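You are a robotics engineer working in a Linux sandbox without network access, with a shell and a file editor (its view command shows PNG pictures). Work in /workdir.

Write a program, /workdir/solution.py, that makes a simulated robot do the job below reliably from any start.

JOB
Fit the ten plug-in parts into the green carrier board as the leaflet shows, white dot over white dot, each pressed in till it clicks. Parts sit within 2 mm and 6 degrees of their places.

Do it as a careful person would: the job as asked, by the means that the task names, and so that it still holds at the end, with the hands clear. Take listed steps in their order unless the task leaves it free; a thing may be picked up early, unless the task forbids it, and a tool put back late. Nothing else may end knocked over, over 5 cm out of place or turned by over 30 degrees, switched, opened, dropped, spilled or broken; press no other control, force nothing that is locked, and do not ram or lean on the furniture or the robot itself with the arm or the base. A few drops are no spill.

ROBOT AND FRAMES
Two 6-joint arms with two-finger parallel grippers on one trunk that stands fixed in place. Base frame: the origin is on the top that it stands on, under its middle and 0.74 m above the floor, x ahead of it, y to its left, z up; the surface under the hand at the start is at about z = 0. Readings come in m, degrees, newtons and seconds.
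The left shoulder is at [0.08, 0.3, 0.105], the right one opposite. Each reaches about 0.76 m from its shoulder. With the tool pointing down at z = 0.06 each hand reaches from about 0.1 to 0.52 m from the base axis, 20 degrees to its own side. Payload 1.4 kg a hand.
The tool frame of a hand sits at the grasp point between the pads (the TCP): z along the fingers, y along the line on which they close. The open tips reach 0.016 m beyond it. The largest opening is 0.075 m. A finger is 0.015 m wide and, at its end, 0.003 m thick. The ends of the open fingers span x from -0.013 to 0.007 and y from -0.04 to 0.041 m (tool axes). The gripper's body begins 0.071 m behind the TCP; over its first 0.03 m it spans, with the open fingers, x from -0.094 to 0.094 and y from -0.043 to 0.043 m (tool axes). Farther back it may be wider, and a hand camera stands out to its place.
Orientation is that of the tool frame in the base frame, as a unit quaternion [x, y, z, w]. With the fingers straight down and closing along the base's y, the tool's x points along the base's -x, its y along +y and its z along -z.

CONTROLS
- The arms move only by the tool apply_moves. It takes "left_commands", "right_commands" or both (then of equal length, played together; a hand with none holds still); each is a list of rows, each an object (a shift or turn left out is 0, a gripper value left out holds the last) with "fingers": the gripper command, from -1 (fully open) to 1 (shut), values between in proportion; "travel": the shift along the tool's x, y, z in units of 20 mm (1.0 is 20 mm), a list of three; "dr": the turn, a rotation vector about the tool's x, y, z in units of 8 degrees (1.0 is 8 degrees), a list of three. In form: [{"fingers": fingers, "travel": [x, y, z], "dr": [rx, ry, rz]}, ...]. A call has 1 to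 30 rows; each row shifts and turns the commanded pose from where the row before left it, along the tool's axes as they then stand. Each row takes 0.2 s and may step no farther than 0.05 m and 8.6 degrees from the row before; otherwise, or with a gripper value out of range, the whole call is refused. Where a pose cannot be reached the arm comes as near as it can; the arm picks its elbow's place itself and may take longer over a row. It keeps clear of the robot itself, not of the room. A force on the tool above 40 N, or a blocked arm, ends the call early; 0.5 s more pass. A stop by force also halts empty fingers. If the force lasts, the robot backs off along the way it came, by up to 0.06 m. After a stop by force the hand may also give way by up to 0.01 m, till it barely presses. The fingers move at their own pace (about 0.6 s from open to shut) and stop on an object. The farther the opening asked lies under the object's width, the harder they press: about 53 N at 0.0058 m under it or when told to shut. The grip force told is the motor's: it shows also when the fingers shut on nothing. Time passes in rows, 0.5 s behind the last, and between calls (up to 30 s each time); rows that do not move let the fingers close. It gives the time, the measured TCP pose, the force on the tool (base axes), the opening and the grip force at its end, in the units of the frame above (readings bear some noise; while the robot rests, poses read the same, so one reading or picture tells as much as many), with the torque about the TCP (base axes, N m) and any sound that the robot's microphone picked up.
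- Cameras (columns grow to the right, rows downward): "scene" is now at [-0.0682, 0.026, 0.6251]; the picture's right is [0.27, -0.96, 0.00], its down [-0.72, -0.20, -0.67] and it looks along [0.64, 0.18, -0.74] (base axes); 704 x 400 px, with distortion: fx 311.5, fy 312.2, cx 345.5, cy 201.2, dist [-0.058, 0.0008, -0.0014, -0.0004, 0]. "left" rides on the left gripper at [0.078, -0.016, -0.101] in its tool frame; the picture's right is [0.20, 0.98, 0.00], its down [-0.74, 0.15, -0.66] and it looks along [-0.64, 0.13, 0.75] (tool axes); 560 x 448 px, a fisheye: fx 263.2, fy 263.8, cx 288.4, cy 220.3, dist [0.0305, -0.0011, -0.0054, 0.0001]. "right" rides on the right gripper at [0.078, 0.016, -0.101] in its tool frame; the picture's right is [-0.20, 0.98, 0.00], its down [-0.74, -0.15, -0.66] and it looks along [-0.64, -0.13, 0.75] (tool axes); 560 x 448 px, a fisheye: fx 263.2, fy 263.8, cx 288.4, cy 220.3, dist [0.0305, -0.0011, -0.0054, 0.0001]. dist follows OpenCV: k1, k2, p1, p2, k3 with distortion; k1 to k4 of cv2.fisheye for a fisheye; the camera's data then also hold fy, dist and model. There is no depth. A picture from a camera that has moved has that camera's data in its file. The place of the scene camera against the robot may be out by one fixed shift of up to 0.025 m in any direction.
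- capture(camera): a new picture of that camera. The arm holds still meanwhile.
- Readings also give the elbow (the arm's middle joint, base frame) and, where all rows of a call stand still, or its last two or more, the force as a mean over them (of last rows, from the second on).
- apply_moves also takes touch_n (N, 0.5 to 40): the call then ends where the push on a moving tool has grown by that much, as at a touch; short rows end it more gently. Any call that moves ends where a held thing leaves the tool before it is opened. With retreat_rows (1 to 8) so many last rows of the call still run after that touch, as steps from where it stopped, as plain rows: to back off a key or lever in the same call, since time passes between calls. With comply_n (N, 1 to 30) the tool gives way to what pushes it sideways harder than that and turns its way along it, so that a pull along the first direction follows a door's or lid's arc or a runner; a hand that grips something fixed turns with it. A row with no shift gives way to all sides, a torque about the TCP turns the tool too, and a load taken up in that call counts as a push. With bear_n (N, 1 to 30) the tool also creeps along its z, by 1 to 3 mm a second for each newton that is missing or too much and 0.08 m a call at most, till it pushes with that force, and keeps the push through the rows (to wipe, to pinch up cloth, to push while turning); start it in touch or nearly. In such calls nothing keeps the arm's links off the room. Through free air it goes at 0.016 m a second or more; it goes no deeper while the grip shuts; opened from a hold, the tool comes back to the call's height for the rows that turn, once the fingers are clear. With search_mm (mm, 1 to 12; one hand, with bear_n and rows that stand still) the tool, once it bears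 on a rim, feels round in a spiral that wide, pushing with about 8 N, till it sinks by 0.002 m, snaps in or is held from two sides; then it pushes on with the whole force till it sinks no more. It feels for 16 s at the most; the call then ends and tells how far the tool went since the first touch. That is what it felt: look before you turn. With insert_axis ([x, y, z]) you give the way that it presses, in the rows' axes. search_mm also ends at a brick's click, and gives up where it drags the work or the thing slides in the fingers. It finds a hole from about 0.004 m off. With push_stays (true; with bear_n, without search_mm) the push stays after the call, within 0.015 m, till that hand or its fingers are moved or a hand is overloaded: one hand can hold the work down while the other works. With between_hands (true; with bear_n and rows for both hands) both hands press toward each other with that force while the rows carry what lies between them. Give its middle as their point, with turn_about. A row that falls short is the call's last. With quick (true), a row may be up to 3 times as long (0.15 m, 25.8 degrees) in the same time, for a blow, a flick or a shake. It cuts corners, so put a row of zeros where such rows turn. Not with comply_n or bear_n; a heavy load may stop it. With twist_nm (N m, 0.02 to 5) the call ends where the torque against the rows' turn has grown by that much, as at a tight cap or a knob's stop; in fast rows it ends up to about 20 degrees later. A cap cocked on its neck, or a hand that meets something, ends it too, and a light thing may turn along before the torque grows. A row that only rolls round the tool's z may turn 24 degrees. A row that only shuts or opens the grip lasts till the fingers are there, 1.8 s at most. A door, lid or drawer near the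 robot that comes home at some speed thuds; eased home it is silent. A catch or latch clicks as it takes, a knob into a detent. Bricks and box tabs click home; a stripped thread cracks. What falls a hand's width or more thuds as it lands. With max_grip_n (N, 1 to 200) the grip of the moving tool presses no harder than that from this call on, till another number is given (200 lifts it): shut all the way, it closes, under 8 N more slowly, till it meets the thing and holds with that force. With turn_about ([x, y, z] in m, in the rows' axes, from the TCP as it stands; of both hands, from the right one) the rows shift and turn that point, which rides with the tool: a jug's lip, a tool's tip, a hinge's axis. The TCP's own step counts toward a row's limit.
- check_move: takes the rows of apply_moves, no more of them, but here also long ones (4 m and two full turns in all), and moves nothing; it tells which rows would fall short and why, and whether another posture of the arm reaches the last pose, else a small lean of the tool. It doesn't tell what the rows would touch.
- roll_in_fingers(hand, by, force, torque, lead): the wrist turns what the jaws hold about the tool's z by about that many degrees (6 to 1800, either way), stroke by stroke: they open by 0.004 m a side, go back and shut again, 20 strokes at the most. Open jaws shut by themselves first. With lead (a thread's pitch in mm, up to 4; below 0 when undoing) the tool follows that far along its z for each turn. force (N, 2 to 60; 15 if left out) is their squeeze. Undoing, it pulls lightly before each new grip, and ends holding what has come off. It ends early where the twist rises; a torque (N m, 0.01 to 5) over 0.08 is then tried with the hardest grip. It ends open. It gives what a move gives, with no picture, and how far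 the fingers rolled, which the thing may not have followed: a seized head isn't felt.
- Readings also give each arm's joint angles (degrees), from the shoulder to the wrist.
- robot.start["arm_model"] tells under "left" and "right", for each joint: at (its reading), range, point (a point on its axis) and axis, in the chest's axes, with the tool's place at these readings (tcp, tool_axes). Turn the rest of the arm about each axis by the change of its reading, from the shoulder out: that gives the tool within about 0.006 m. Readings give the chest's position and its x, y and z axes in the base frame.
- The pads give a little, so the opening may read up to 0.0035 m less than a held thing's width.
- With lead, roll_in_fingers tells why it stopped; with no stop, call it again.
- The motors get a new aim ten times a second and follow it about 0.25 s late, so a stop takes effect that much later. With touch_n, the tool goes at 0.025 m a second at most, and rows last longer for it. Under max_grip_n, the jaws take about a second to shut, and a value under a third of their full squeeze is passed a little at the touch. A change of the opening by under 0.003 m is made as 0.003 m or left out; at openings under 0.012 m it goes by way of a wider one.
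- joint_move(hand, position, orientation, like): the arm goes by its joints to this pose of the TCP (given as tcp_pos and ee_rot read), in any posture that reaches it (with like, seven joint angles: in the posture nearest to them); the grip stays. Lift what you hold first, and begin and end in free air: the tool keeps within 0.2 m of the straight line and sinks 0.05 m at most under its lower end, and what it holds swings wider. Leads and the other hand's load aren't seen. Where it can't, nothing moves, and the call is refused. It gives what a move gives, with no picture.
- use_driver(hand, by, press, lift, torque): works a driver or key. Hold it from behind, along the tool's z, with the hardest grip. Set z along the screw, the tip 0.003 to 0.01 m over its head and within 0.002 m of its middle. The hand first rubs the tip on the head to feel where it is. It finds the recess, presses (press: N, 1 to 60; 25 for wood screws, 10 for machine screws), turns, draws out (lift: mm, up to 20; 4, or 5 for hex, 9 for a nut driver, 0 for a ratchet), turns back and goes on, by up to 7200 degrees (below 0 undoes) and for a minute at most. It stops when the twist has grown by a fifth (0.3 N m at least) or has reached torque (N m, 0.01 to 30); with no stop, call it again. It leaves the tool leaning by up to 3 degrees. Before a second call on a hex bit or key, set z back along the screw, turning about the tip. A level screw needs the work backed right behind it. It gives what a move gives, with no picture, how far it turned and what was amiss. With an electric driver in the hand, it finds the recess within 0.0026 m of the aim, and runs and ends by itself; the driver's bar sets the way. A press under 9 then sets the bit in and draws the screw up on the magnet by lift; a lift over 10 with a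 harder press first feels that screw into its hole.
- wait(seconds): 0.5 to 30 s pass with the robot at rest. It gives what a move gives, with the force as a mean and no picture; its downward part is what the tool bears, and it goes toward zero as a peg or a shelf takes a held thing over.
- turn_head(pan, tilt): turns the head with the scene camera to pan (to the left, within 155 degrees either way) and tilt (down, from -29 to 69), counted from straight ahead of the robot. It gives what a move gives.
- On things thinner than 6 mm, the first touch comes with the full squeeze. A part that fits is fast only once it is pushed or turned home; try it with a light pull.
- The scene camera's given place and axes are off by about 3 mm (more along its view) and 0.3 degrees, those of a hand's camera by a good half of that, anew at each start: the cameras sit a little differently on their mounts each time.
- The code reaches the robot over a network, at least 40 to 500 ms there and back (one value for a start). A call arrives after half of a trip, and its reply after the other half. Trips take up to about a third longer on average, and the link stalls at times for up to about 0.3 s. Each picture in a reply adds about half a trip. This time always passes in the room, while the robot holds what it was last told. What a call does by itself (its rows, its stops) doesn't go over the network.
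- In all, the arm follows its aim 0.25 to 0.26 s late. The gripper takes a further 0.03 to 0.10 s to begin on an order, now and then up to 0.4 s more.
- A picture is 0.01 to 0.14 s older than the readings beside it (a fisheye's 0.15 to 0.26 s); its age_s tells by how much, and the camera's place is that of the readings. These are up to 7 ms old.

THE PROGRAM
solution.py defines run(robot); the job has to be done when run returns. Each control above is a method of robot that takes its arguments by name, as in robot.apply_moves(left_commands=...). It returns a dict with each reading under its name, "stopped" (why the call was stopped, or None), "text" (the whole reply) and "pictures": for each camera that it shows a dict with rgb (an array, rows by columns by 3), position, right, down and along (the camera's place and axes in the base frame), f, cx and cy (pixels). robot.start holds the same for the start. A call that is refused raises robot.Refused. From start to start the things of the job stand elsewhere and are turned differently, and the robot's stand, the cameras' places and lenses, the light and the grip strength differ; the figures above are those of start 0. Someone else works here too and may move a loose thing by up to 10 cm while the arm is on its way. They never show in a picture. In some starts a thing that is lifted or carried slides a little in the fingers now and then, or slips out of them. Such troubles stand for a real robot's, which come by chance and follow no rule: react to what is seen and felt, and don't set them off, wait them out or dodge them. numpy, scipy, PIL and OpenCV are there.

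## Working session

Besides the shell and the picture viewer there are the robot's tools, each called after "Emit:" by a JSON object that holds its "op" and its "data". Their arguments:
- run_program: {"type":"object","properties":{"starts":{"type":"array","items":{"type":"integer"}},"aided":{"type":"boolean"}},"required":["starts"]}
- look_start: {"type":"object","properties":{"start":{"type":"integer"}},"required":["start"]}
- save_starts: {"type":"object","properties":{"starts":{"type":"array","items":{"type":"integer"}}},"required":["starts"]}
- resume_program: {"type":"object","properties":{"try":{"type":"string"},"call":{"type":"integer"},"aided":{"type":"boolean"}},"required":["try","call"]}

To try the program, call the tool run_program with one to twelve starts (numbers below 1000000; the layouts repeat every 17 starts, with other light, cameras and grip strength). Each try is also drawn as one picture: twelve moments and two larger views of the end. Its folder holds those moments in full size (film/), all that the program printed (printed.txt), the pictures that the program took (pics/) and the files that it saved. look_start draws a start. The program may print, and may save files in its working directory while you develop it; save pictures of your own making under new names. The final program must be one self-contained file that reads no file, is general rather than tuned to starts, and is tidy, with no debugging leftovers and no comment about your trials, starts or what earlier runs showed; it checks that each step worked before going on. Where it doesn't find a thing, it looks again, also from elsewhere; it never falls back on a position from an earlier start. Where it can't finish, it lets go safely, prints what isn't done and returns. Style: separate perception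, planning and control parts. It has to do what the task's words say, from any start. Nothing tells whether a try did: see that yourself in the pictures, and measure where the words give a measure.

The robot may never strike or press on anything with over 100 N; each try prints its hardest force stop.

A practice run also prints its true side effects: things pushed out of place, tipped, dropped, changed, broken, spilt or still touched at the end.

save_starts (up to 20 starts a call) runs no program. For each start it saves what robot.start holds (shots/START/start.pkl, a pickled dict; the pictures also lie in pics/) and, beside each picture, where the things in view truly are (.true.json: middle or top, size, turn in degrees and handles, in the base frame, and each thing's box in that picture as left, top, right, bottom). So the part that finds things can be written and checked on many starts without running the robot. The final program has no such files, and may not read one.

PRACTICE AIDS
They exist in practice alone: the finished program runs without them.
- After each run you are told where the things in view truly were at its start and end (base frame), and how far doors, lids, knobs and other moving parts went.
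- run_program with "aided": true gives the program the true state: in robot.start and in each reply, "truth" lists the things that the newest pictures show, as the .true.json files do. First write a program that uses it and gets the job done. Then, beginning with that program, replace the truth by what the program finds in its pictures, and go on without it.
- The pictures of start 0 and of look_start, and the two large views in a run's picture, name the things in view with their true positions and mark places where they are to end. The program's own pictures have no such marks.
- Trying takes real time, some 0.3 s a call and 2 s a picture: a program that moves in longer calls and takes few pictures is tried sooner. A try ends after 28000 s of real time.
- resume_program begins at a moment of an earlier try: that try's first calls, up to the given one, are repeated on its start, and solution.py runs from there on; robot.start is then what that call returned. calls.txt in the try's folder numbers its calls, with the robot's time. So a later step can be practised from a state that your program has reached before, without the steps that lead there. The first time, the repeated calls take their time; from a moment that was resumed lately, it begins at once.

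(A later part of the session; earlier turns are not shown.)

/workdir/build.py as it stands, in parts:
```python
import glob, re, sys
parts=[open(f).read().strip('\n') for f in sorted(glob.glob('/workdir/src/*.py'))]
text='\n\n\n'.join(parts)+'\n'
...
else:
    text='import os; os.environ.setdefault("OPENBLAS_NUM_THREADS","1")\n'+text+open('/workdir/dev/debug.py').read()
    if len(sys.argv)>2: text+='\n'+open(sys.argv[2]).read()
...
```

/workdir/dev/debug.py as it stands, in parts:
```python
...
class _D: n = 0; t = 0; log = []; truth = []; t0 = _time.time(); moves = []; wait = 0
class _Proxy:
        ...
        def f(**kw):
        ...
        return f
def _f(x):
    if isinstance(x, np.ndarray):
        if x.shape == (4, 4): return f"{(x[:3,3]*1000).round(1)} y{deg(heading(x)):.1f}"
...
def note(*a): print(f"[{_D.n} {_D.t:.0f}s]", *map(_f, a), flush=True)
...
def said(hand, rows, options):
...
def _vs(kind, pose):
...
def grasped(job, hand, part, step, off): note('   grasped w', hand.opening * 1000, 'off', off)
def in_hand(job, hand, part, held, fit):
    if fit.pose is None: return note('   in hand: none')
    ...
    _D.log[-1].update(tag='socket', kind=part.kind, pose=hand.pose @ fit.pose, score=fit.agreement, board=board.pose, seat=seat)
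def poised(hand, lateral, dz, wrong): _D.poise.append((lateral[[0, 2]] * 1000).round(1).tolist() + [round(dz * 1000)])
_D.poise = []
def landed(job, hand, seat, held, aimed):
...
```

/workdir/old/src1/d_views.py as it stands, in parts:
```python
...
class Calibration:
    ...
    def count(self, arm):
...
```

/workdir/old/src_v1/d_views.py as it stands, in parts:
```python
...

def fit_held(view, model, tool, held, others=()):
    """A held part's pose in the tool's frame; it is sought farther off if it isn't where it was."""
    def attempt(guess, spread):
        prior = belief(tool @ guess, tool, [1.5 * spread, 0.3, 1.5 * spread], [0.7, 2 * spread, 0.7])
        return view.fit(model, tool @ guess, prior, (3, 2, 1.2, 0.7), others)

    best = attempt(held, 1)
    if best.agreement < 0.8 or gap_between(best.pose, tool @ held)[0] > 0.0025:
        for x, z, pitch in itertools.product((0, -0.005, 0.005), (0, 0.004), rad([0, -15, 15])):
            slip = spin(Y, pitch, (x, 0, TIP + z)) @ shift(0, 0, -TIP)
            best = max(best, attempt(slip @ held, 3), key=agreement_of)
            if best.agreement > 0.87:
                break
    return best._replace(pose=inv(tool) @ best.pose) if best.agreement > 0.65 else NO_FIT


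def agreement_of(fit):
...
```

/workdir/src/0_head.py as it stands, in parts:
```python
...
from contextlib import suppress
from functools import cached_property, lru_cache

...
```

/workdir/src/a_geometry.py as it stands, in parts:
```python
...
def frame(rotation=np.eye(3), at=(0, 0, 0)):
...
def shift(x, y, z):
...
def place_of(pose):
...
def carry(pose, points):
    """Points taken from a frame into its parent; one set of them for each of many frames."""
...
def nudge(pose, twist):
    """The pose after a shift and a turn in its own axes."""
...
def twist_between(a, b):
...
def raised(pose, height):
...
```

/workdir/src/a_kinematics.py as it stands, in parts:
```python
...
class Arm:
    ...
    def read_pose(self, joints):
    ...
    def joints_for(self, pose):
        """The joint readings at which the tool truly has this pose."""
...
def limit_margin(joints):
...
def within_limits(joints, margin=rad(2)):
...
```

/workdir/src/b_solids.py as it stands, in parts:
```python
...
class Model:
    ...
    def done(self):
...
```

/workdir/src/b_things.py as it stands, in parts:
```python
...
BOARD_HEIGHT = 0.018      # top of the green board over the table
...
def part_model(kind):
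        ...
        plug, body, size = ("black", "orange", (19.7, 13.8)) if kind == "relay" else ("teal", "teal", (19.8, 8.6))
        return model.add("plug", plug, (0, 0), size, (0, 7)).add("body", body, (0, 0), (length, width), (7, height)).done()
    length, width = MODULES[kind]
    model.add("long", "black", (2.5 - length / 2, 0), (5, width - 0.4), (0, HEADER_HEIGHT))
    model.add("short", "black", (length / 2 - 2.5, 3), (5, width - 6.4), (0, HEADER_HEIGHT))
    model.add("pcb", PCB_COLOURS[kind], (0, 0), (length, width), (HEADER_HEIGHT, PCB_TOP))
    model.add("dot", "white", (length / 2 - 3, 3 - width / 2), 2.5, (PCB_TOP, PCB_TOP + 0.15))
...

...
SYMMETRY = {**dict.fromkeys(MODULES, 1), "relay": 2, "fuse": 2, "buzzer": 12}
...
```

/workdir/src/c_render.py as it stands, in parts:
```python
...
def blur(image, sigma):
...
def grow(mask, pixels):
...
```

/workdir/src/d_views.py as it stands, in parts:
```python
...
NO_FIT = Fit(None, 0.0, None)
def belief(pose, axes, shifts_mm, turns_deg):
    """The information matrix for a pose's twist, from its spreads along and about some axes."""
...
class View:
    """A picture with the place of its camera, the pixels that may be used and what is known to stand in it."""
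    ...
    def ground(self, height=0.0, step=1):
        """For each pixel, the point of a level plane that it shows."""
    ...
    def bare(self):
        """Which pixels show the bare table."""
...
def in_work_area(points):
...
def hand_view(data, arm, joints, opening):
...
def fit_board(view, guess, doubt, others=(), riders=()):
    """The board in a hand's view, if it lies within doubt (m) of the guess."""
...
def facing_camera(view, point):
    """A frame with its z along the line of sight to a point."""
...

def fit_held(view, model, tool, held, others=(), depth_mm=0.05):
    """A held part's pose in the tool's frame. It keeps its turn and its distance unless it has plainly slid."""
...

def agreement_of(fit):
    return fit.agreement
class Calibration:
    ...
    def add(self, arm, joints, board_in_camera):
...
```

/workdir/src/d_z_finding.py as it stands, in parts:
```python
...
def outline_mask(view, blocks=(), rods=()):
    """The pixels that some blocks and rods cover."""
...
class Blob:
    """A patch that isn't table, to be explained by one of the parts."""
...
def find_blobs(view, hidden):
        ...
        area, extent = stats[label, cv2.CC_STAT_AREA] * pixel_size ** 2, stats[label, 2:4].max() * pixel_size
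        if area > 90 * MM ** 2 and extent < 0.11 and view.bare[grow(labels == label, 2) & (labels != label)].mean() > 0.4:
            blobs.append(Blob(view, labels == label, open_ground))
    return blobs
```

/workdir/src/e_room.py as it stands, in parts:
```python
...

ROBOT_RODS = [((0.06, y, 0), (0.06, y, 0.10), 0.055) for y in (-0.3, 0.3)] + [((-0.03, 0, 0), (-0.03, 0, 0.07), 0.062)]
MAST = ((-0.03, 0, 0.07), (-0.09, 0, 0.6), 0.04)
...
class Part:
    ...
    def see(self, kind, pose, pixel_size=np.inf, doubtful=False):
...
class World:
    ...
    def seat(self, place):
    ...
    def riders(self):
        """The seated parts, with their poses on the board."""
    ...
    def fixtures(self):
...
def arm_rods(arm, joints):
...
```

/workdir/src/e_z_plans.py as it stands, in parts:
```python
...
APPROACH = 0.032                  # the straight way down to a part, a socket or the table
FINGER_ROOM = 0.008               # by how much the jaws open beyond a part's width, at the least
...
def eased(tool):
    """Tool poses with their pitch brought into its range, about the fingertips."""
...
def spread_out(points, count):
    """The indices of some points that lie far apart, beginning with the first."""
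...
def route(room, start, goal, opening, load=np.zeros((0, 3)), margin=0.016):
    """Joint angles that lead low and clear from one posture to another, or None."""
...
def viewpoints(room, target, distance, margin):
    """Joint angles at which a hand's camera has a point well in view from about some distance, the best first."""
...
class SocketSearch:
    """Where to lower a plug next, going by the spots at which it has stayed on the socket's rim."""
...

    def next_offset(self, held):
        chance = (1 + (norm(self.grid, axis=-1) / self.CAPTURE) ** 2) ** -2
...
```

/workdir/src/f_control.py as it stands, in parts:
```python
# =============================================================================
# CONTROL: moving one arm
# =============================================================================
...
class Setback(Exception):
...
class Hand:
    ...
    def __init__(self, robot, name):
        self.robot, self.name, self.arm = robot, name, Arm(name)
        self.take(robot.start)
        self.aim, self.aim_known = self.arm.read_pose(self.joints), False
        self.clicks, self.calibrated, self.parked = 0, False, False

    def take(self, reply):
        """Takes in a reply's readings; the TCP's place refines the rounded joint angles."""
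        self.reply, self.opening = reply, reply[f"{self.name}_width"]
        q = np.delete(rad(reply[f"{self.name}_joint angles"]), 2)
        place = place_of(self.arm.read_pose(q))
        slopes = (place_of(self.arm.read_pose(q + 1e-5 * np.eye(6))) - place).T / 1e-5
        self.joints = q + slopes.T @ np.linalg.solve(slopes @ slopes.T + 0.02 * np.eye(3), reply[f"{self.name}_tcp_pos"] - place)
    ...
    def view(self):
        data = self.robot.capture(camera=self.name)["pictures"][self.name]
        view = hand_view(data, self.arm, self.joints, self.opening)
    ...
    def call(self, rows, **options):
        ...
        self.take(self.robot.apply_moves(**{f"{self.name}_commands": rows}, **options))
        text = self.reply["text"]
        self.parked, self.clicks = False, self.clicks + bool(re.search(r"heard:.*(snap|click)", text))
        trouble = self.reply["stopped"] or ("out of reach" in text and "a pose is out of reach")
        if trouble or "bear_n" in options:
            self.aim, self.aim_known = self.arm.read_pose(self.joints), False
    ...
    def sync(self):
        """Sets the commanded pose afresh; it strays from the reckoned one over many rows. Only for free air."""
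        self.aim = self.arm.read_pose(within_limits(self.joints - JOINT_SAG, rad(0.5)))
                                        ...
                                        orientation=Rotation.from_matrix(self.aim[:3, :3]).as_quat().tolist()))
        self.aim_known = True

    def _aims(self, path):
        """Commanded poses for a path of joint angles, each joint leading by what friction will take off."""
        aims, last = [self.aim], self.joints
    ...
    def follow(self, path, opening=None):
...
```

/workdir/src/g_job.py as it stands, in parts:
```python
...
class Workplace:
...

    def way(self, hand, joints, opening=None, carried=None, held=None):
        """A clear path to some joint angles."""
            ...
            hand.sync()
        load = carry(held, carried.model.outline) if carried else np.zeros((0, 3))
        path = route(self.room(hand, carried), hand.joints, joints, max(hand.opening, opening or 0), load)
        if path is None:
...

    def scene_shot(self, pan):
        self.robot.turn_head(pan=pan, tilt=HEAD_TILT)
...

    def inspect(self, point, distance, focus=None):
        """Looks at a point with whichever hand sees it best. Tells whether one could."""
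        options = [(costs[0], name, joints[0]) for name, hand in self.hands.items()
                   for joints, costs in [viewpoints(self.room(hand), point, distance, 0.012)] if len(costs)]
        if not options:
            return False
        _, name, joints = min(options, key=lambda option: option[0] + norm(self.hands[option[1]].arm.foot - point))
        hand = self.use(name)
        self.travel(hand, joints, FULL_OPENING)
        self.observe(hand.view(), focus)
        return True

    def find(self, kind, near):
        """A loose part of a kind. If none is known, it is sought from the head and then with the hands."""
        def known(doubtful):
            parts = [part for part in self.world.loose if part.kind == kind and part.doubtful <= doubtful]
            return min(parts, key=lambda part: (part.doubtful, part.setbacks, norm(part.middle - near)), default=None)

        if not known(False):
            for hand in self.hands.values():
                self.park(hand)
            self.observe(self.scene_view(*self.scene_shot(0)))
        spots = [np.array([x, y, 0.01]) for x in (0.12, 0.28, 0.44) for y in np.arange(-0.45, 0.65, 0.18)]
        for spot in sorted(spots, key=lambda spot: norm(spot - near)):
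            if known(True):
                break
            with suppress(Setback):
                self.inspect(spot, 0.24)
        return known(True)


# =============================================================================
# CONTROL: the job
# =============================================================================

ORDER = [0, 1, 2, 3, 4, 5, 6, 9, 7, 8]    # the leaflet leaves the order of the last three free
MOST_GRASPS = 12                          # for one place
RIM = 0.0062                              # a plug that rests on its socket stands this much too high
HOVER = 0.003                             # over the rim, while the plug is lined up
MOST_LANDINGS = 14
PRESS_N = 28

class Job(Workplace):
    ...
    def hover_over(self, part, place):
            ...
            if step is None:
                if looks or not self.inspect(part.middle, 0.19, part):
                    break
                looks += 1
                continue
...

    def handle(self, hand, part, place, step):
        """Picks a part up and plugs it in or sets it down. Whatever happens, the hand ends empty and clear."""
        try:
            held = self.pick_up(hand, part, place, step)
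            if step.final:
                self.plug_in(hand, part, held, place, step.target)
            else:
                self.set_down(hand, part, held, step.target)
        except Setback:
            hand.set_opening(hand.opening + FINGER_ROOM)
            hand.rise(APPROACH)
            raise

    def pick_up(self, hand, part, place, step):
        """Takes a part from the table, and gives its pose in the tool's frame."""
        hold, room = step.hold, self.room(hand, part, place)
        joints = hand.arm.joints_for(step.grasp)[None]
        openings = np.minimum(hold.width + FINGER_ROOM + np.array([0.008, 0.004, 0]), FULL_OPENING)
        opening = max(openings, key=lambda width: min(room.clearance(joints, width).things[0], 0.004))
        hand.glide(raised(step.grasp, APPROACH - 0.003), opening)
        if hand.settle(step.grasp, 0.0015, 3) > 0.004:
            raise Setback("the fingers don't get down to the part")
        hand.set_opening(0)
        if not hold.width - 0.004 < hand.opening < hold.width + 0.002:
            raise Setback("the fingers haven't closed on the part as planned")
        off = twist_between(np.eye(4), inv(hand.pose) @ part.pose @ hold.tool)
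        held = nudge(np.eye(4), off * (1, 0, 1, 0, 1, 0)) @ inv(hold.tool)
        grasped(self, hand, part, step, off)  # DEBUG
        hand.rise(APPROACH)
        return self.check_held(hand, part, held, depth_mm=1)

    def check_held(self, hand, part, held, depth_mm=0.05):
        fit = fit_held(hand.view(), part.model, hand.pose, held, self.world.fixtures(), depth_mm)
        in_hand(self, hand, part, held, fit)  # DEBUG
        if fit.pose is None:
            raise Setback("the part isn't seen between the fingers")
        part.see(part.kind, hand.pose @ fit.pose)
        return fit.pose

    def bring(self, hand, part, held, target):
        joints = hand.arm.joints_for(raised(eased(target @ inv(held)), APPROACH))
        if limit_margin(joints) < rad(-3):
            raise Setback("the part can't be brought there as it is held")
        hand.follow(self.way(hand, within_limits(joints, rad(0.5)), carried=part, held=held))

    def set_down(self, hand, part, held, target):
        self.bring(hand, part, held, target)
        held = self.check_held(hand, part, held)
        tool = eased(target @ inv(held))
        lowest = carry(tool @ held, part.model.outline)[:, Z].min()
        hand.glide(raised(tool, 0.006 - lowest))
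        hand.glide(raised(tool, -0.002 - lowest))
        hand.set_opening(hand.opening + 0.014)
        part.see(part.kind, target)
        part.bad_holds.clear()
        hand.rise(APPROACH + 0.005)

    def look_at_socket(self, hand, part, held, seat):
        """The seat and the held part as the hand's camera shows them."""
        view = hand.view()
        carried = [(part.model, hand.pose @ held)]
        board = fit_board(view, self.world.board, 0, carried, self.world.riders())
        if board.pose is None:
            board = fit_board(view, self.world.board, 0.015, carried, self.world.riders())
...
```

View /workdir/tmp/ov.png

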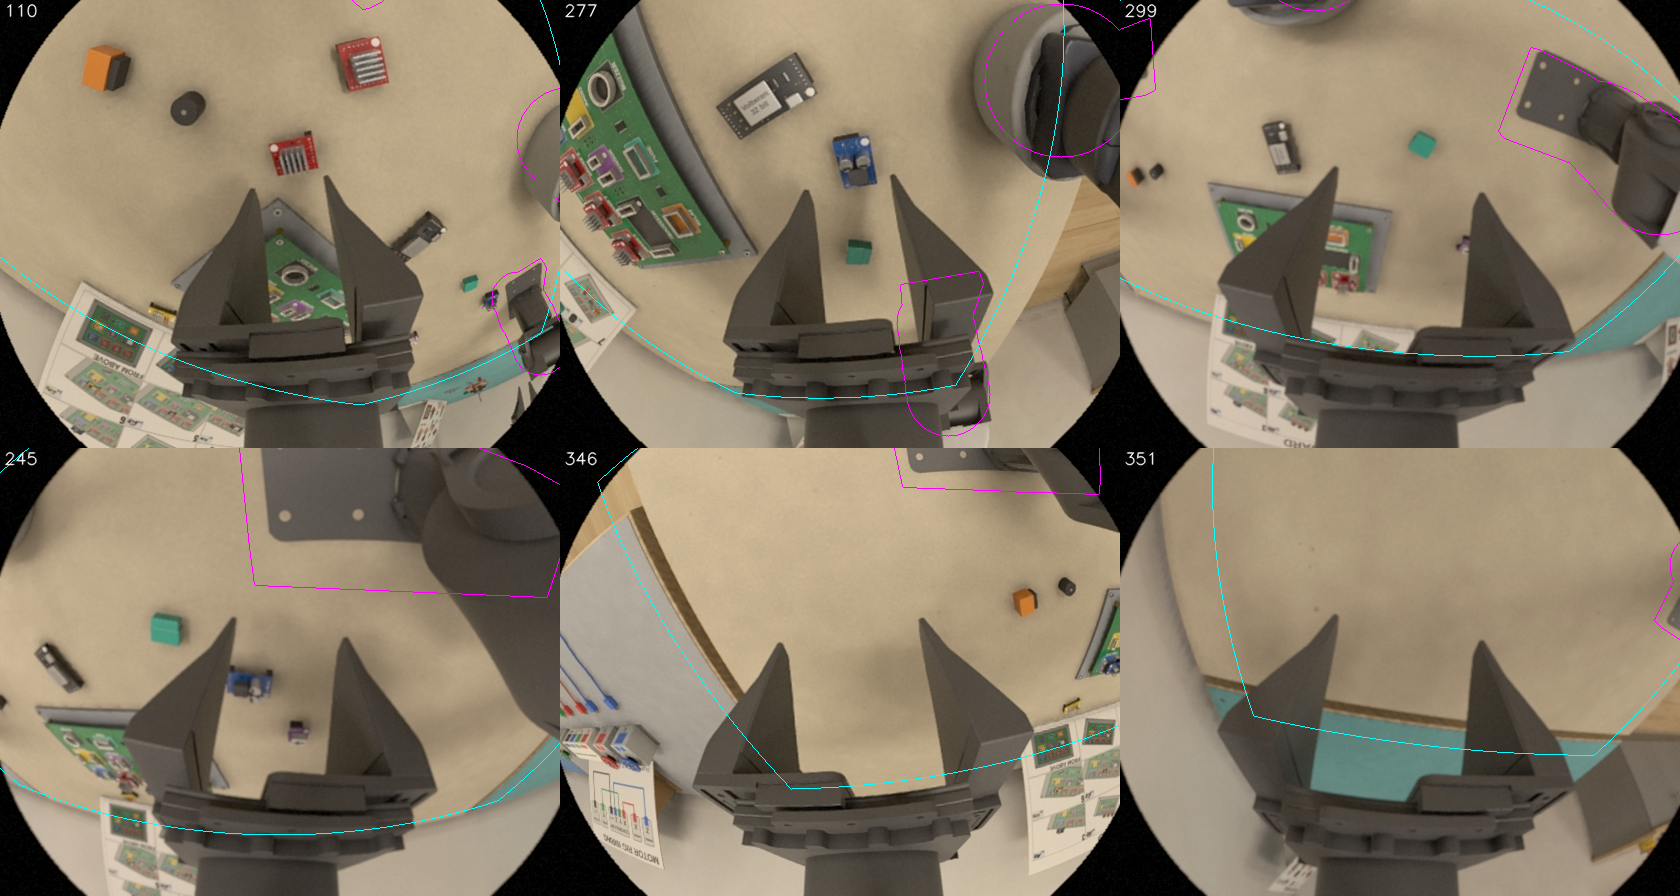

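```bash
cd /workdir && cp -r src old/src_v2 && python - <<'EOF'
import re
def sub(f,a,b,n=1):
    p='/workdir/src/'+f; t=open(p).read(); assert t.count(a)>=1,(f,a); open(p,'w').write(t.replace(a,b) if n==0 else t.replace(a,b,n))
def between(f,a,b,new):
    p='/workdir/src/'+f; t=open(p).read(); i=t.index(a); j=t.index(b,i) if b else len(t); open(p,'w').write(t[:i]+new+t[j:])
# models
sub('b_things.py','''        return model.add("plug", plug, (0, 0), size, (0, 7)).add("body", body, (0, 0), (length, width), (7, height)).done()
''','''        model.add("plug", plug, (0, 0), size, (0, 7)).add("body", body, (0, 0), (length, width), (7, height))
        if kind == "fuse":
            model.add("print", "print", (0, 0), (16, 5.5), (height, height + 0.1))
        return model.done()
''')
sub('e_room.py','((-0.03, 0, 0), (-0.03, 0, 0.07), 0.062)','((-0.03, 0, 0), (-0.03, 0, 0.06), 0.072)')
# in-hand tracking
between('d_views.py','def fit_held(','def agreement_of','''def fit_held(view, model, tool, held, others=()):
    """A held part's pose in the tool's frame. One picture can't tell its distance well, so that is kept, like its turn."""
    best = NO_FIT
    for x, z in ((0, 0), (0, 0.005), (-0.005, 0), (0.005, 0)):
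        pose = tool @ shift(x, 0, z) @ held
        prior = (belief(pose, facing_camera(view, place_of(pose)), (2, 2, 0.05), [np.inf] * 3)
                 + belief(pose, tool, [np.inf, 0.5, np.inf], [0.05] * 3))
        fit = view.fit(model, pose, prior, (3, 2, 1.2, 0.7), others)
        if fit.agreement > best.agreement + 0.05:
            best = fit
        if best.agreement > 0.6:
            break
    return best._replace(pose=inv(tool) @ best.pose) if best.agreement > 0.4 else NO_FIT


''')
sub('d_z_finding.py','''        if area > 90 * MM ** 2 and extent < 0.11 and view.bare[grow(labels == label, 2) & (labels != label)].mean() > 0.4:
            blobs.append(Blob(view, labels == label, open_ground))''','''        if area > 90 * MM ** 2 and extent < 0.11:
            border = grow(labels == label, 2) & (labels != label)
            if view.bare[border].mean() > 0.4 and in_work_area(ground[border]).all():
                blobs.append(Blob(view, labels == label, open_ground))''')
between('e_z_plans.py','    def next_offset(self, held):',None,'''    def next_offset(self):
        chance = (1 + (norm(self.grid, axis=-1) / self.CAPTURE) ** 2) ** -2
        for miss in self.misses:
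            chance *= 1 - 0.8 * np.exp(-(norm(self.grid - miss, axis=-1) / self.CAPTURE) ** 4)
        return self.grid.reshape(-1, 2)[blur(chance, 0.0006 / self.STEP).argmax()]
''')
# control
sub('f_control.py','''        self.robot, self.name, self.arm = robot, name, Arm(name)
        self.take(robot.start)
        self.aim, self.aim_known = self.arm.read_pose(self.joints), False
        self.clicks, self.calibrated, self.parked = 0, False, False
''','''        self.robot, self.name, self.arm = robot, name, Arm(name)
        self.clicked = self.calibrated = self.parked = False
        self.take(robot.start)
        self.aim, self.aim_known = self.arm.read_pose(self.joints), False

    def listen(self, reply):
        """Notes whether a plug has clicked home or has popped out again."""
        for sound in re.findall("snap|click|pop", " ".join(re.findall("heard:.*", reply["text"]))):
            self.clicked = sound != "pop"
        return reply
''')
sub('f_control.py','self.reply, self.opening = reply, reply','self.reply, self.opening = self.listen(reply), reply')
sub('f_control.py','data = self.robot.capture(camera=self.name)["pictures"]','data = self.listen(self.robot.capture(camera=self.name))["pictures"]')
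sub('f_control.py','''        text = self.reply["text"]
        self.parked, self.clicks = False, self.clicks + bool(re.search(r"heard:.*(snap|click)", text))
        trouble = self.reply["stopped"] or ("out of reach" in text and "a pose is out of reach")
''','''        self.parked = False
        trouble = self.reply["stopped"] or ("out of reach" in self.reply["text"] and "a pose is out of reach")
''')
sub('f_control.py','''"""Sets the commanded pose afresh; it strays from the reckoned one over many rows. Only for free air."""''','''"""Sets the commanded pose to where the tool is. That ends a push, and the straying that many rows bring."""''')
sub('f_control.py','''        self.aim_known = True

''','''        self.aim_known = True
        said(self, [], {"sync": 1} if self.reply[self.name + "_gripper_force"] > 5 else {})  # DEBUG

''')
# job
sub('g_job.py','''    def scene_shot(self, pan):''','''    def hand_view(self, hand):
        view = hand.view()
        rods = arm_rods(hand.arm, hand.joints)[:1] + arm_rods(self.other(hand).arm, self.other(hand).joints)
        return View(view.picture, view.camera, view.usable & ~outline_mask(view, rods=rods), view.props)

    def scene_shot(self, pan):''')
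sub('g_job.py','self.observe(hand.view(), ','self.observe(self.hand_view(hand), ',0)
between('g_job.py','    def inspect(self','# =============================================================================\n# CONTROL: the job','''    def inspect(self, point, distance, focus=None):
        """Looks at a point with whichever hand sees it best."""
        options = [(cost + norm(hand.arm.foot - point), name, joints) for name, hand in self.hands.items()
                   for joints, cost in zip(*(best[:3] for best in viewpoints(self.room(hand), point, distance, 0.012)))]
        for _, name, joints in sorted(options, key=lambda option: option[0]):
            with suppress(Setback):
                self.travel(self.use(name), joints, FULL_OPENING)
                return self.observe(self.hand_view(self.hands[name]), focus)
        if focus is not None:
            self.world.loose.remove(focus)
            self.world.false_spots.append(focus.middle)

    def survey(self, pan):
        for hand in self.hands.values():
            self.park(hand)
        self.observe(self.scene_view(*self.scene_shot(pan)))

    def searches(self, kind, near):
        """Ever wider looks for a part, one after another."""
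        def doubts(kinds):
            for part in sorted(self.world.loose, key=lambda part: norm(part.middle - near)):
                if part in self.world.loose and part.doubtful and part.kind in kinds:
                    yield partial(self.inspect, part.middle, 0.17, part)

        yield from doubts([kind])
        yield partial(self.survey, 0)
        yield from doubts([kind])
        yield partial(self.inspect, near, 0.2)
        yield from doubts(SYMMETRY)
        spots = [np.array([x, y, 0.01]) for x in (0.12, 0.28, 0.44) for y in np.arange(-0.45, 0.65, 0.18)]
        for look in [partial(self.survey, 40), partial(self.survey, -40),
                     *(partial(self.inspect, spot, 0.24) for spot in sorted(spots, key=lambda spot: norm(spot - near)))]:
            yield look
            yield from doubts([kind])

    def find(self, kind, near):
        """A loose part of a kind, or None. If none is known, it is sought from the head and with the hands."""
        def known():
            parts = [part for part in self.world.loose if part.kind == kind and not part.doubtful]
            return min(parts, key=lambda part: (part.setbacks, norm(part.middle - near)), default=None)

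        for look in self.searches(kind, near):
            if known():
                break
            with suppress(Setback):
                look()
        return known()


''')
sub('0_head.py','cached_property, lru_cache','cached_property, lru_cache, partial')
sub('g_job.py','''                if looks or not self.inspect(part.middle, 0.19, part):
                    break
                looks += 1''','''                if looks:
                    break
                self.inspect(part.middle, 0.17, part)
                looks += 1''')
sub('g_job.py','PRESS_N = 28','FEEL_N, PRESS_N = 12, 30')
between('g_job.py','    def handle(self','    def pick_up(','''    def handle(self, hand, part, place, step):
        """Picks a part up and plugs it in or sets it down. Whatever happens, the hand ends empty and clear."""
        origin, grip = part.pose, None
        try:
            grip = self.pick_up(hand, part, place, step)
            if step.final:
                self.plug_in(grip, place, step.target)
            else:
                self.set_down(grip, step.target)
        except Setback as setback:
            note("   trouble:", setback)  # DEBUG
            with suppress(Setback):
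                if grip and grip.holds():
                    self.withdraw(grip)
                    self.set_down(grip, origin)
            raise
        finally:
            self.let_go(hand)

    def let_go(self, hand):
        if not hand.aim_known:
            hand.sync()
        hand.set_opening(hand.opening + FINGER_ROOM + 0.003)
        hand.rise(APPROACH + 0.008)
        hand.view()  # DEBUG

    def withdraw(self, grip):
        grip.hand.sync()
        grip.hand.rise(max(BOARD_HEIGHT + APPROACH - grip.pose[Z, 3], 0.005))

''')
between('g_job.py','''        if not hold.width - 0.004 < hand.opening''',None,'''        if not hold.width - 0.004 < hand.opening < hold.width + 0.002:
            hand.set_opening(0)
        if not hold.width - 0.004 < hand.opening < hold.width + 0.002:
            note("   width", hand.opening * 1000)  # DEBUG
            raise Setback("the fingers haven't closed on the part as planned")
        off = twist_between(np.eye(4), inv(hand.pose) @ part.pose @ hold.tool)
        grasped(self, hand, part, step, off)  # DEBUG
        return Grip(hand, part, nudge(np.eye(4), off * (1, 0, 1, 0, 1, 0)) @ inv(hold.tool))

    def bring(self, grip, target):
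        """Carries a part to above a pose."""
        hand = grip.hand
        if grip.pose[Z, 3] < APPROACH:
            hand.rise(APPROACH)
            grip.check(hand.view(), self.world.fixtures())
        joints = hand.arm.joints_for(raised(eased(grip.tool_for(target)), APPROACH))
        if limit_margin(joints) < rad(-3):
            raise Setback("the part can't be brought there as it is held")
        hand.follow(self.way(hand, within_limits(joints, rad(0.5)), grip=grip))

    def set_down(self, grip, target):
        hand, part = grip.hand, grip.part
        self.bring(grip, target)
        with suppress(Setback):
            grip.check(hand.view(), self.world.fixtures())
        tool = eased(grip.tool_for(target))
        lowest = carry(tool @ grip.held, part.model.outline)[:, Z].min()
        hand.glide(raised(tool, 0.006 - lowest))
        hand.glide(raised(tool, -0.003 - lowest))
        part.see(part.kind, target)
        part.bad_holds.clear()

    def look_at_socket(self, grip, seat):
        """The seat as the hand's camera shows it. The held part's pose is brought up to date, too."""
        view, carried = grip.hand.view(), [(grip.part.model, grip.pose)]
        board = fit_board(view, self.world.board, 0, carried, self.world.riders())
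        if board.pose is None:
            board = fit_board(view, self.world.board, 0.015, carried, self.world.riders())
        if board.pose is None:
            raise Setback("the board isn't seen")
        correction = board.pose @ inv(self.world.board)
        grip.check(view, [(model, correction @ pose) for model, pose in self.world.fixtures()])
        at_socket(self, grip, board, correction @ seat)  # DEBUG
        return correction @ seat

    def plug_in(self, grip, place, seat):
        """Lowers the plug onto its socket till it sinks in, and presses it home."""
        hand, search = grip.hand, SocketSearch()
        self.bring(grip, seat)
        hand.clicked = False
        for _ in range(MOST_LANDINGS):
            hand.glide(raised(grip.tool_for(seat), RIM + 0.012))
            hand.sync()
            seen_seat = self.look_at_socket(grip, seat)
            goal, plug = grip.tool_for(seen_seat @ shift(*search.next_offset(), RIM)), place_of(grip.held)
            hand.glide(raised(goal, HOVER + 0.001))
            hand.poise(goal, plug, HOVER)
            hand.lower(goal, plug, RIM + 0.004)
            landed(self, hand, seen_seat, grip.held, search.next_offset())  # DEBUG
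            hand.bear(FEEL_N, 5)
            if not hand.clicked:
                seen_seat = self.look_at_socket(grip, seat)
                offset = place_of(inv(seen_seat) @ grip.pose)
                if offset[Z] < RIM - 0.0015 or norm(offset[:2]) < 0.0007:
                    hand.bear(PRESS_N, 12)
                    if not hand.clicked:
                        seen_seat = self.look_at_socket(grip, seat)
            hand.sync()
            if hand.clicked:
                self.look_at_socket(grip, seat)  # DEBUG
                self.world.loose.remove(grip.part)
                self.world.seated.add(place)
                return
            search.misses.append(grip.rests_on(seen_seat @ shift(0, 0, RIM))[:2])
            note("   miss", np.r_[search.misses[-1], 0])  # DEBUG
        raise Setback("the part doesn't go in")


def run(robot):
    Job(robot).run()
''')
sub('g_job.py','''                if grip and grip.holds():''','''                if grip and grip.holds:''')
sub('g_job.py','''    def way(self, hand, joints, opening=None, carried=None, held=None):''','''    def way(self, hand, joints, opening=None, grip=None):''')
sub('g_job.py','''        load = carry(held, carried.model.outline) if carried else np.zeros((0, 3))
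        path = route(self.room(hand, carried), ''','''        load = carry(grip.held, grip.part.model.outline) if grip else np.zeros((0, 3))
        path = route(self.room(hand, grip and grip.part), ''')
open('/workdir/src/f_control.py','a').write('''

class Grip:
    """A part in a hand, with its pose in the tool's frame."""

    def __init__(self, hand, part, held):
        self.hand, self.part, self.held, self.width = hand, part, held, hand.opening

    @property
    def pose(self):
        return self.hand.pose @ self.held

    @property
    def holds(self):
        return self.hand.opening > self.width - 0.005

    def tool_for(self, pose):
        return pose @ inv(self.held)

    def check(self, view, others):
        """Finds the part between the fingers anew."""
        fit = fit_held(view, self.part.model, self.hand.pose, self.held, others) if self.holds else NO_FIT
        in_hand(self, fit)  # DEBUG
        if fit.pose is None:
            raise Setback("the part isn't seen between the fingers")
        self.held = fit.pose

    def rests_on(self, plane):
        """Corrects the part's distance from the camera, as it is known to stand on a plane. Tells where it does so."""
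        tool, sight = inv(plane) @ self.hand.pose, place_of(self.held) - place_of(self.hand.arm.mount)
        self.held = shift(*sight * -place_of(tool @ self.held)[Z] / (tool[Z, :3] @ sight)) @ self.held
        return place_of(tool @ self.held)
''')
p='/workdir/dev/debug.py'; t=open(p).read()
i=t.index('def in_hand('); j=t.index('def poised(')
t=t[:i]+'''def in_hand(grip, fit):
    hand, part = grip.hand, grip.part
    if fit.pose is None:
        _D.log[-1].update(tag='lost', kind=part.kind, pose=grip.pose, score=0)
        return note('   in hand: none, w', hand.opening * 1000, _vs(part.kind, grip.pose))
    _D.held = f"p {fit.agreement:.2f} {(place_of(fit.pose) - place_of(grip.held)).round(4) * 1000}"
    if not any(f.name == 'look_at_socket' for f in traceback.extract_stack()): note('   in hand', _D.held, _vs(part.kind, hand.pose @ fit.pose))
    _D.log[-1].update(tag='held', kind=part.kind, pose=hand.pose @ fit.pose, score=fit.agreement)
def at_socket(job, grip, board, seat):
    note('   socket b', board.agreement, twist_between(job.world.board, board.pose)[:3], _D.held, 'OFF', (twist_between(seat, grip.pose) * _SC).round(1).tolist())
    _D.log[-1].update(tag='socket', board=board.pose, seat=seat)
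'''+t[j:]
t=t.replace("def _f(x):","def _f(x):\n    if isinstance(x, list): return str(x)")
open(p,'w').write(t)
EOF
cat > dev/x_gallery.py <<'EOF'
_old_run = Job.run
def _gallery(self):
    _old_run(self)
    for name in ('right', 'left'):
        hand = self.use(name)
        for places, dist in (((0, 1, 4), 0.15), ((2, 3, 6), 0.15), ((5, 7, 8, 9), 0.15)):
            target = np.mean([place_of(self.world.seat(p)) for p in places], 0) + (0, 0, 0.01)
            joints, costs = viewpoints(self.room(hand), target, dist, 0.012)
            joints = joints[costs < costs.min(initial=np.inf) + 0.6]
            chosen = list(joints[spread_out(joints * (1, 1, 1, 1.5, 1.5, 1.5), 9 if name == 'right' else 4)])
            while chosen:
                try: self.travel(hand, chosen.pop(int(norm(chosen - hand.joints, axis=1).argmin())), FULL_OPENING)
                except Setback: continue
                hand.view(); _D.log[-1].update(tag='gallery')
    self.park(hand)
Job.run = _gallery
EOF
python build.py dev dev/x_gallery.py
```

```text
2131 lines
```

Emit:
{"op": "run_program", "data": {"starts": [6], "aided": true}}

```text
start 6: the program ran to its end; ended at 4110 s after 2608 calls; force stops 0; side effects: none; picture: runs/021_start6/film.png
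truly, at the start (base frame, m): motor driver module middle [0.129, -0.169, 0.011], turned -113.0 degrees; motor driver module middle [0.385, 0.164, 0.011], turned -126.0 degrees; motor driver module middle [0.198, -0.15, 0.011], turned -30.0 degrees; regulator module middle [0.125, 0.209, 0.01], turned 67.0 degrees; processor module middle [0.171, -0.015, 0.007], turned -165.0 degrees; motion sensor module middle [0.264, 0.21, 0.009], turned 171.0 degrees; radio module middle [0.477, -0.104, 0.01], turned 108.0 degrees; power relay middle [0.236, -0.28, 0.009], turned 17.0 degrees; fuse cartridge middle [0.143, 0.124, 0.005], turned 72.0 degrees; round buzzer middle [0.221, -0.22, 0.009], turned 50.0 degrees; leaflet middle [0.617, -0.009, 0.133], turned -90.0 degrees
truly, at the end (base frame, m): motor driver module middle [0.361, 0.062, 0.028], turned -90.0 degrees; motor driver module middle [0.361, -0.03, 0.028], turned -90.0 degrees; motor driver module middle [0.361, 0.016, 0.028], turned -90.0 degrees; regulator module middle [0.125, 0.209, 0.01], turned 67.0 degrees; processor module middle [0.315, 0.048, 0.025], turned -90.0 degrees; motion sensor module middle [0.315, -0.018, 0.027], turned -90.0 degrees; radio module middle [0.315, -0.074, 0.028], turned -90.0 degrees; power relay middle [0.271, 0.048, 0.03], turned 90.0 degrees; fuse cartridge middle [0.299, 0.236, 0.01], turned 28.0 degrees; round buzzer middle [0.271, -0.068, 0.026], turned -159.0 degrees
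[2479 3764s]    socket b 0.82 [ 0.5 -1.8 -2.6] p 0.57 [0.9 0.1 5.5] OFF [2.1, 1.5, -3.9, 1.2, -1.2, 0.1]
[2480 3769s]    call left 12 {'bear_n': 30} [259.2  -6.4  40.4] F [2.9, -0.1, 29.3] w 20.80 
[2481 3769s]    socket b 0.81 [-0.8 -3.2 -6.4] p 0.71 [-5.1  0.9 -0.2] OFF [2.6, -3.4, -4.3, 1.9, 0.3, 0.3]
[2482 3771s]    call left 0 {'sync': 1} [259.8  -6.7  45.7] F [1.7, -2.1, 2.0] w 20.80 
[2482 3771s]    miss [ 1.4 -0.9  0. ]
[2484 3773s]    call left 0 {'sync': 1} [262.   -9.6  61.2] F [-0.4, 2.1, -0.3] w 20.80 
[2485 3773s]    socket b 0.85 [ 0.3 -1.5 -1.2] p 0.64 [0.6 0.  0.4] OFF [-0.1, -2.0, 16.4, -0.3, -0.3, -0.0]
[2487 3777s]    LANDED aimed [1.  0.2] by readings [ 2.1  1.6  0.3  1.  -1.2 -0.1] F [-2.8, 3.5, 2.1] 1 [-0.1, -0.1, -1] [-0.1, -0.1, -1]
[2488 3779s]    call left 5 {'bear_n': 12} [259.1  -8.2  44.4] F [2.6, -1.6, 11.5] w 20.80 
[2489 3779s]    socket b 0.82 [ 0.1 -1.3 -2.6] p 0.56 [-0.1  0.4 -0.1] OFF [2.0, 1.5, 1.0, 1.0, -1.1, 0.1]
[2490 3783s]    call left 12 {'bear_n': 30} [257.4  -6.7  40.7] F [3.2, -0.7, 28.6] w 20.80 
[2491 3783s]    socket b 0.81 [-0.9 -3.1 -6.2] p 0.58 [ 0.   0.2 -0. ] OFF [1.9, 1.5, 0.8, 1.0, 0.4, 0.2]
[2492 3785s]    call left 0 {'sync': 1} [258.3  -7.3  45.4] F [2.5, -2.4, 3.7] w 20.80 
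[2492 3785s]    miss [1.2 1.1 0. ]
[2494 3788s]    call left 0 {'sync': 1} [262.6  -9.3  62.8] F [-2.9, 2.8, -2.0] w 20.80 
[2495 3788s]    socket b 0.86 [-0.5 -1.5 -1.1] p 0.61 [ 0.3 -0.1  0.2] OFF [-0.3, -1.8, 18.4, -0.2, -0.2, 0.3]
[2498 3793s]    LANDED aimed [1. 0.] by readings [ 1.8  0.3  0.9  0.9 -1.   0.2] F [-4.1, 4.5, 2.2] 2 [-0.4, -0.4, -1] [0.3, -0.3, 0]
[2499 3795s]    call left 5 {'bear_n': 12} [259.9  -8.4  44.4] F [2.1, -0.7, 11.8] w 20.80 
[2500 3795s]    socket b 0.81 [-0.  -1.4 -2.5] p 0.69 [ 1.3 -0.9 -2. ] OFF [0.6, 2.6, 3.6, 1.1, -1.0, 0.1]
[2501 3799s]    call left 12 {'bear_n': 30} [258.5  -7.2  40.8] F [2.6, -0.1, 28.3] w 20.80 
[2502 3799s]    socket b 0.82 [-0.9 -3.  -6.2] p 0.69 [-0.1 -0.2 -0. ] OFF [0.2, 2.7, 3.4, 1.5, 0.7, 0.5]
[2503 3801s]    call left 0 {'sync': 1} [259.9  -8.1  45.7] F [1.3, -1.3, 1.8] w 20.80 
[2503 3801s]    miss [-0.7  0.1  0. ]
[2503 3801s]    trouble: the part doesn't go in
[2504 3802s]    call left 0 {'sync': 1} [259.9  -7.6  45.9] F [-2.6, 2.7, -2.3] w 20.80 
[2508 3814s]    in hand p 0.72 [ 0.1 -0.2  0.1] | vs truth [-10.   2.  -6.] yaw 1 tilt 0/1
[2513 3820s] SETBACK the part doesn't go in
Not fitted: regulator, fuse
real 1871 waiting 1628 cpu 252 calls 2608 sim 4110.0
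```

```bash
cd /workdir && grep -n "=====\|SETBACK\|trouble\|heard" runs/021_start6/printed.txt | cut -c1-200 | head -90
```

```text
17:[20 62s] ===== 0 driver [384.  162.5  10.3]
37:[51 159s]    trouble: the fingers haven't closed on the part as planned
38:[54 162s] SETBACK the fingers haven't closed on the part as planned
39:[54 162s] ===== 0 driver [ 194.7 -150.7   10.3]
46:[75 204s] ===== 0 driver [ 125.6 -169.3   10.3]
64:[109 266s]    call left 12 {'bear_n': 30} [349.8  65.9  42.8] F [2.0, 0.6, 26.8] w 13.90 heard: snap
67:[114 270s] ===== 1 driver [120.  -80.   10.3]
85:[147 319s]    call left 12 {'bear_n': 30} [351.   19.4  40.1] F [1.5, -0.5, 25.9] w 14.10 heard: snap
88:[152 324s] ===== 2 driver [374.5 168.4   8.5]
99:[176 365s]    call left 12 {'bear_n': 30} [352.4 -27.1  40.7] F [2.7, -1.8, 23.7] w 14.10 heard: snap
121:[260 625s] ===== 4 processor [167.  -15.5   6.2]
132:[285 666s]    call left 12 {'bear_n': 30} [305.1  53.1  32.4] F [0.3, -2.3, 27.5] w 25.00 heard: snap
135:[290 671s] ===== 5 sensor [259.9 210.    8.9]
140:[298 682s]    trouble: the fingers haven't closed on the part as planned
141:[301 686s] SETBACK the fingers haven't closed on the part as planned
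142:[301 686s] ===== 5 sensor [252.3 214.7   8.9]
153:[328 724s]    call left 12 {'bear_n': 30} [305.2 -14.9  39.8] F [2.4, 0.3, 26.1] w 9.00 heard: snap
156:[333 729s] ===== 6 radio [ 470.6 -100.7    9.9]
167:[357 782s]    call right 12 {'bear_n': 30} [307.7 -73.7  36.9] F [0.8, 2.8, 28.1] w 18.90 heard: snap
170:[362 787s] ===== 9 buzzer [ 216.3 -218.7    8.5]
182:[386 828s]    call right 12 {'bear_n': 30} [263.6 -67.6  39.4] F [-2.2, 2.4, 30.4] w 16.30 heard: snap
185:[391 833s] ===== 7 relay [ 231.8 -276.6    9. ]
192:[409 870s] ===== 7 relay [ 320.  -240.    12.5]
203:[428 903s]    call right 12 {'bear_n': 30} [261.9  49.4  39.9] F [3.1, 1.3, 26.7] w 23.20 heard: snap
206:[433 907s] ===== 8 fuse [140.5 122.5   5. ]
213:[452 949s] ===== 8 fuse [280. 240.   5.]
220:[469 978s] ===== 8 fuse [279.9 235.2  10.1]
352:[657 1242s]    trouble: the part doesn't go in
355:[667 1261s] SETBACK the part doesn't go in
356:[667 1261s] ===== 8 fuse [279.5 236.5   5. ]
488:[862 1528s]    trouble: the part doesn't go in
491:[872 1548s] SETBACK the part doesn't go in
492:[872 1548s] ===== 8 fuse [281.7 237.    5. ]
624:[1053 1797s]    trouble: the part doesn't go in
627:[1063 1814s] SETBACK the part doesn't go in
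628:[1063 1814s] ===== 8 fuse [285.4 236.4   4.6]
760:[1257 2077s]    trouble: the part doesn't go in
763:[1267 2095s] SETBACK the part doesn't go in
764:[1267 2095s] ===== 8 fuse [287.7 235.2   4.1]
896:[1481 2378s]    trouble: the part doesn't go in
899:[1491 2398s] SETBACK the part doesn't go in
900:[1491 2398s] ===== 8 fuse [289.7 235.1   4.3]
1032:[1677 2651s]    trouble: the part doesn't go in
1035:[1687 2670s] SETBACK the part doesn't go in
1036:[1687 2670s] ===== 8 fuse [289.3 236.4   5.1]
1168:[1889 2942s]    trouble: the part doesn't go in
1171:[1899 2961s] SETBACK the part doesn't go in
1172:[1899 2961s] ===== 8 fuse [289.  236.9   4.8]
1304:[2090 3221s]    trouble: the part doesn't go in
1307:[2100 3240s] SETBACK the part doesn't go in
1308:[2100 3240s] ===== 8 fuse [290.  237.3   4.8]
1440:[2295 3511s]    trouble: the part doesn't go in
1443:[2305 3530s] SETBACK the part doesn't go in
1444:[2305 3530s] ===== 8 fuse [289.4 238.    5.2]
1576:[2503 3801s]    trouble: the part doesn't go in
1579:[2513 3820s] SETBACK the part doesn't go in
```

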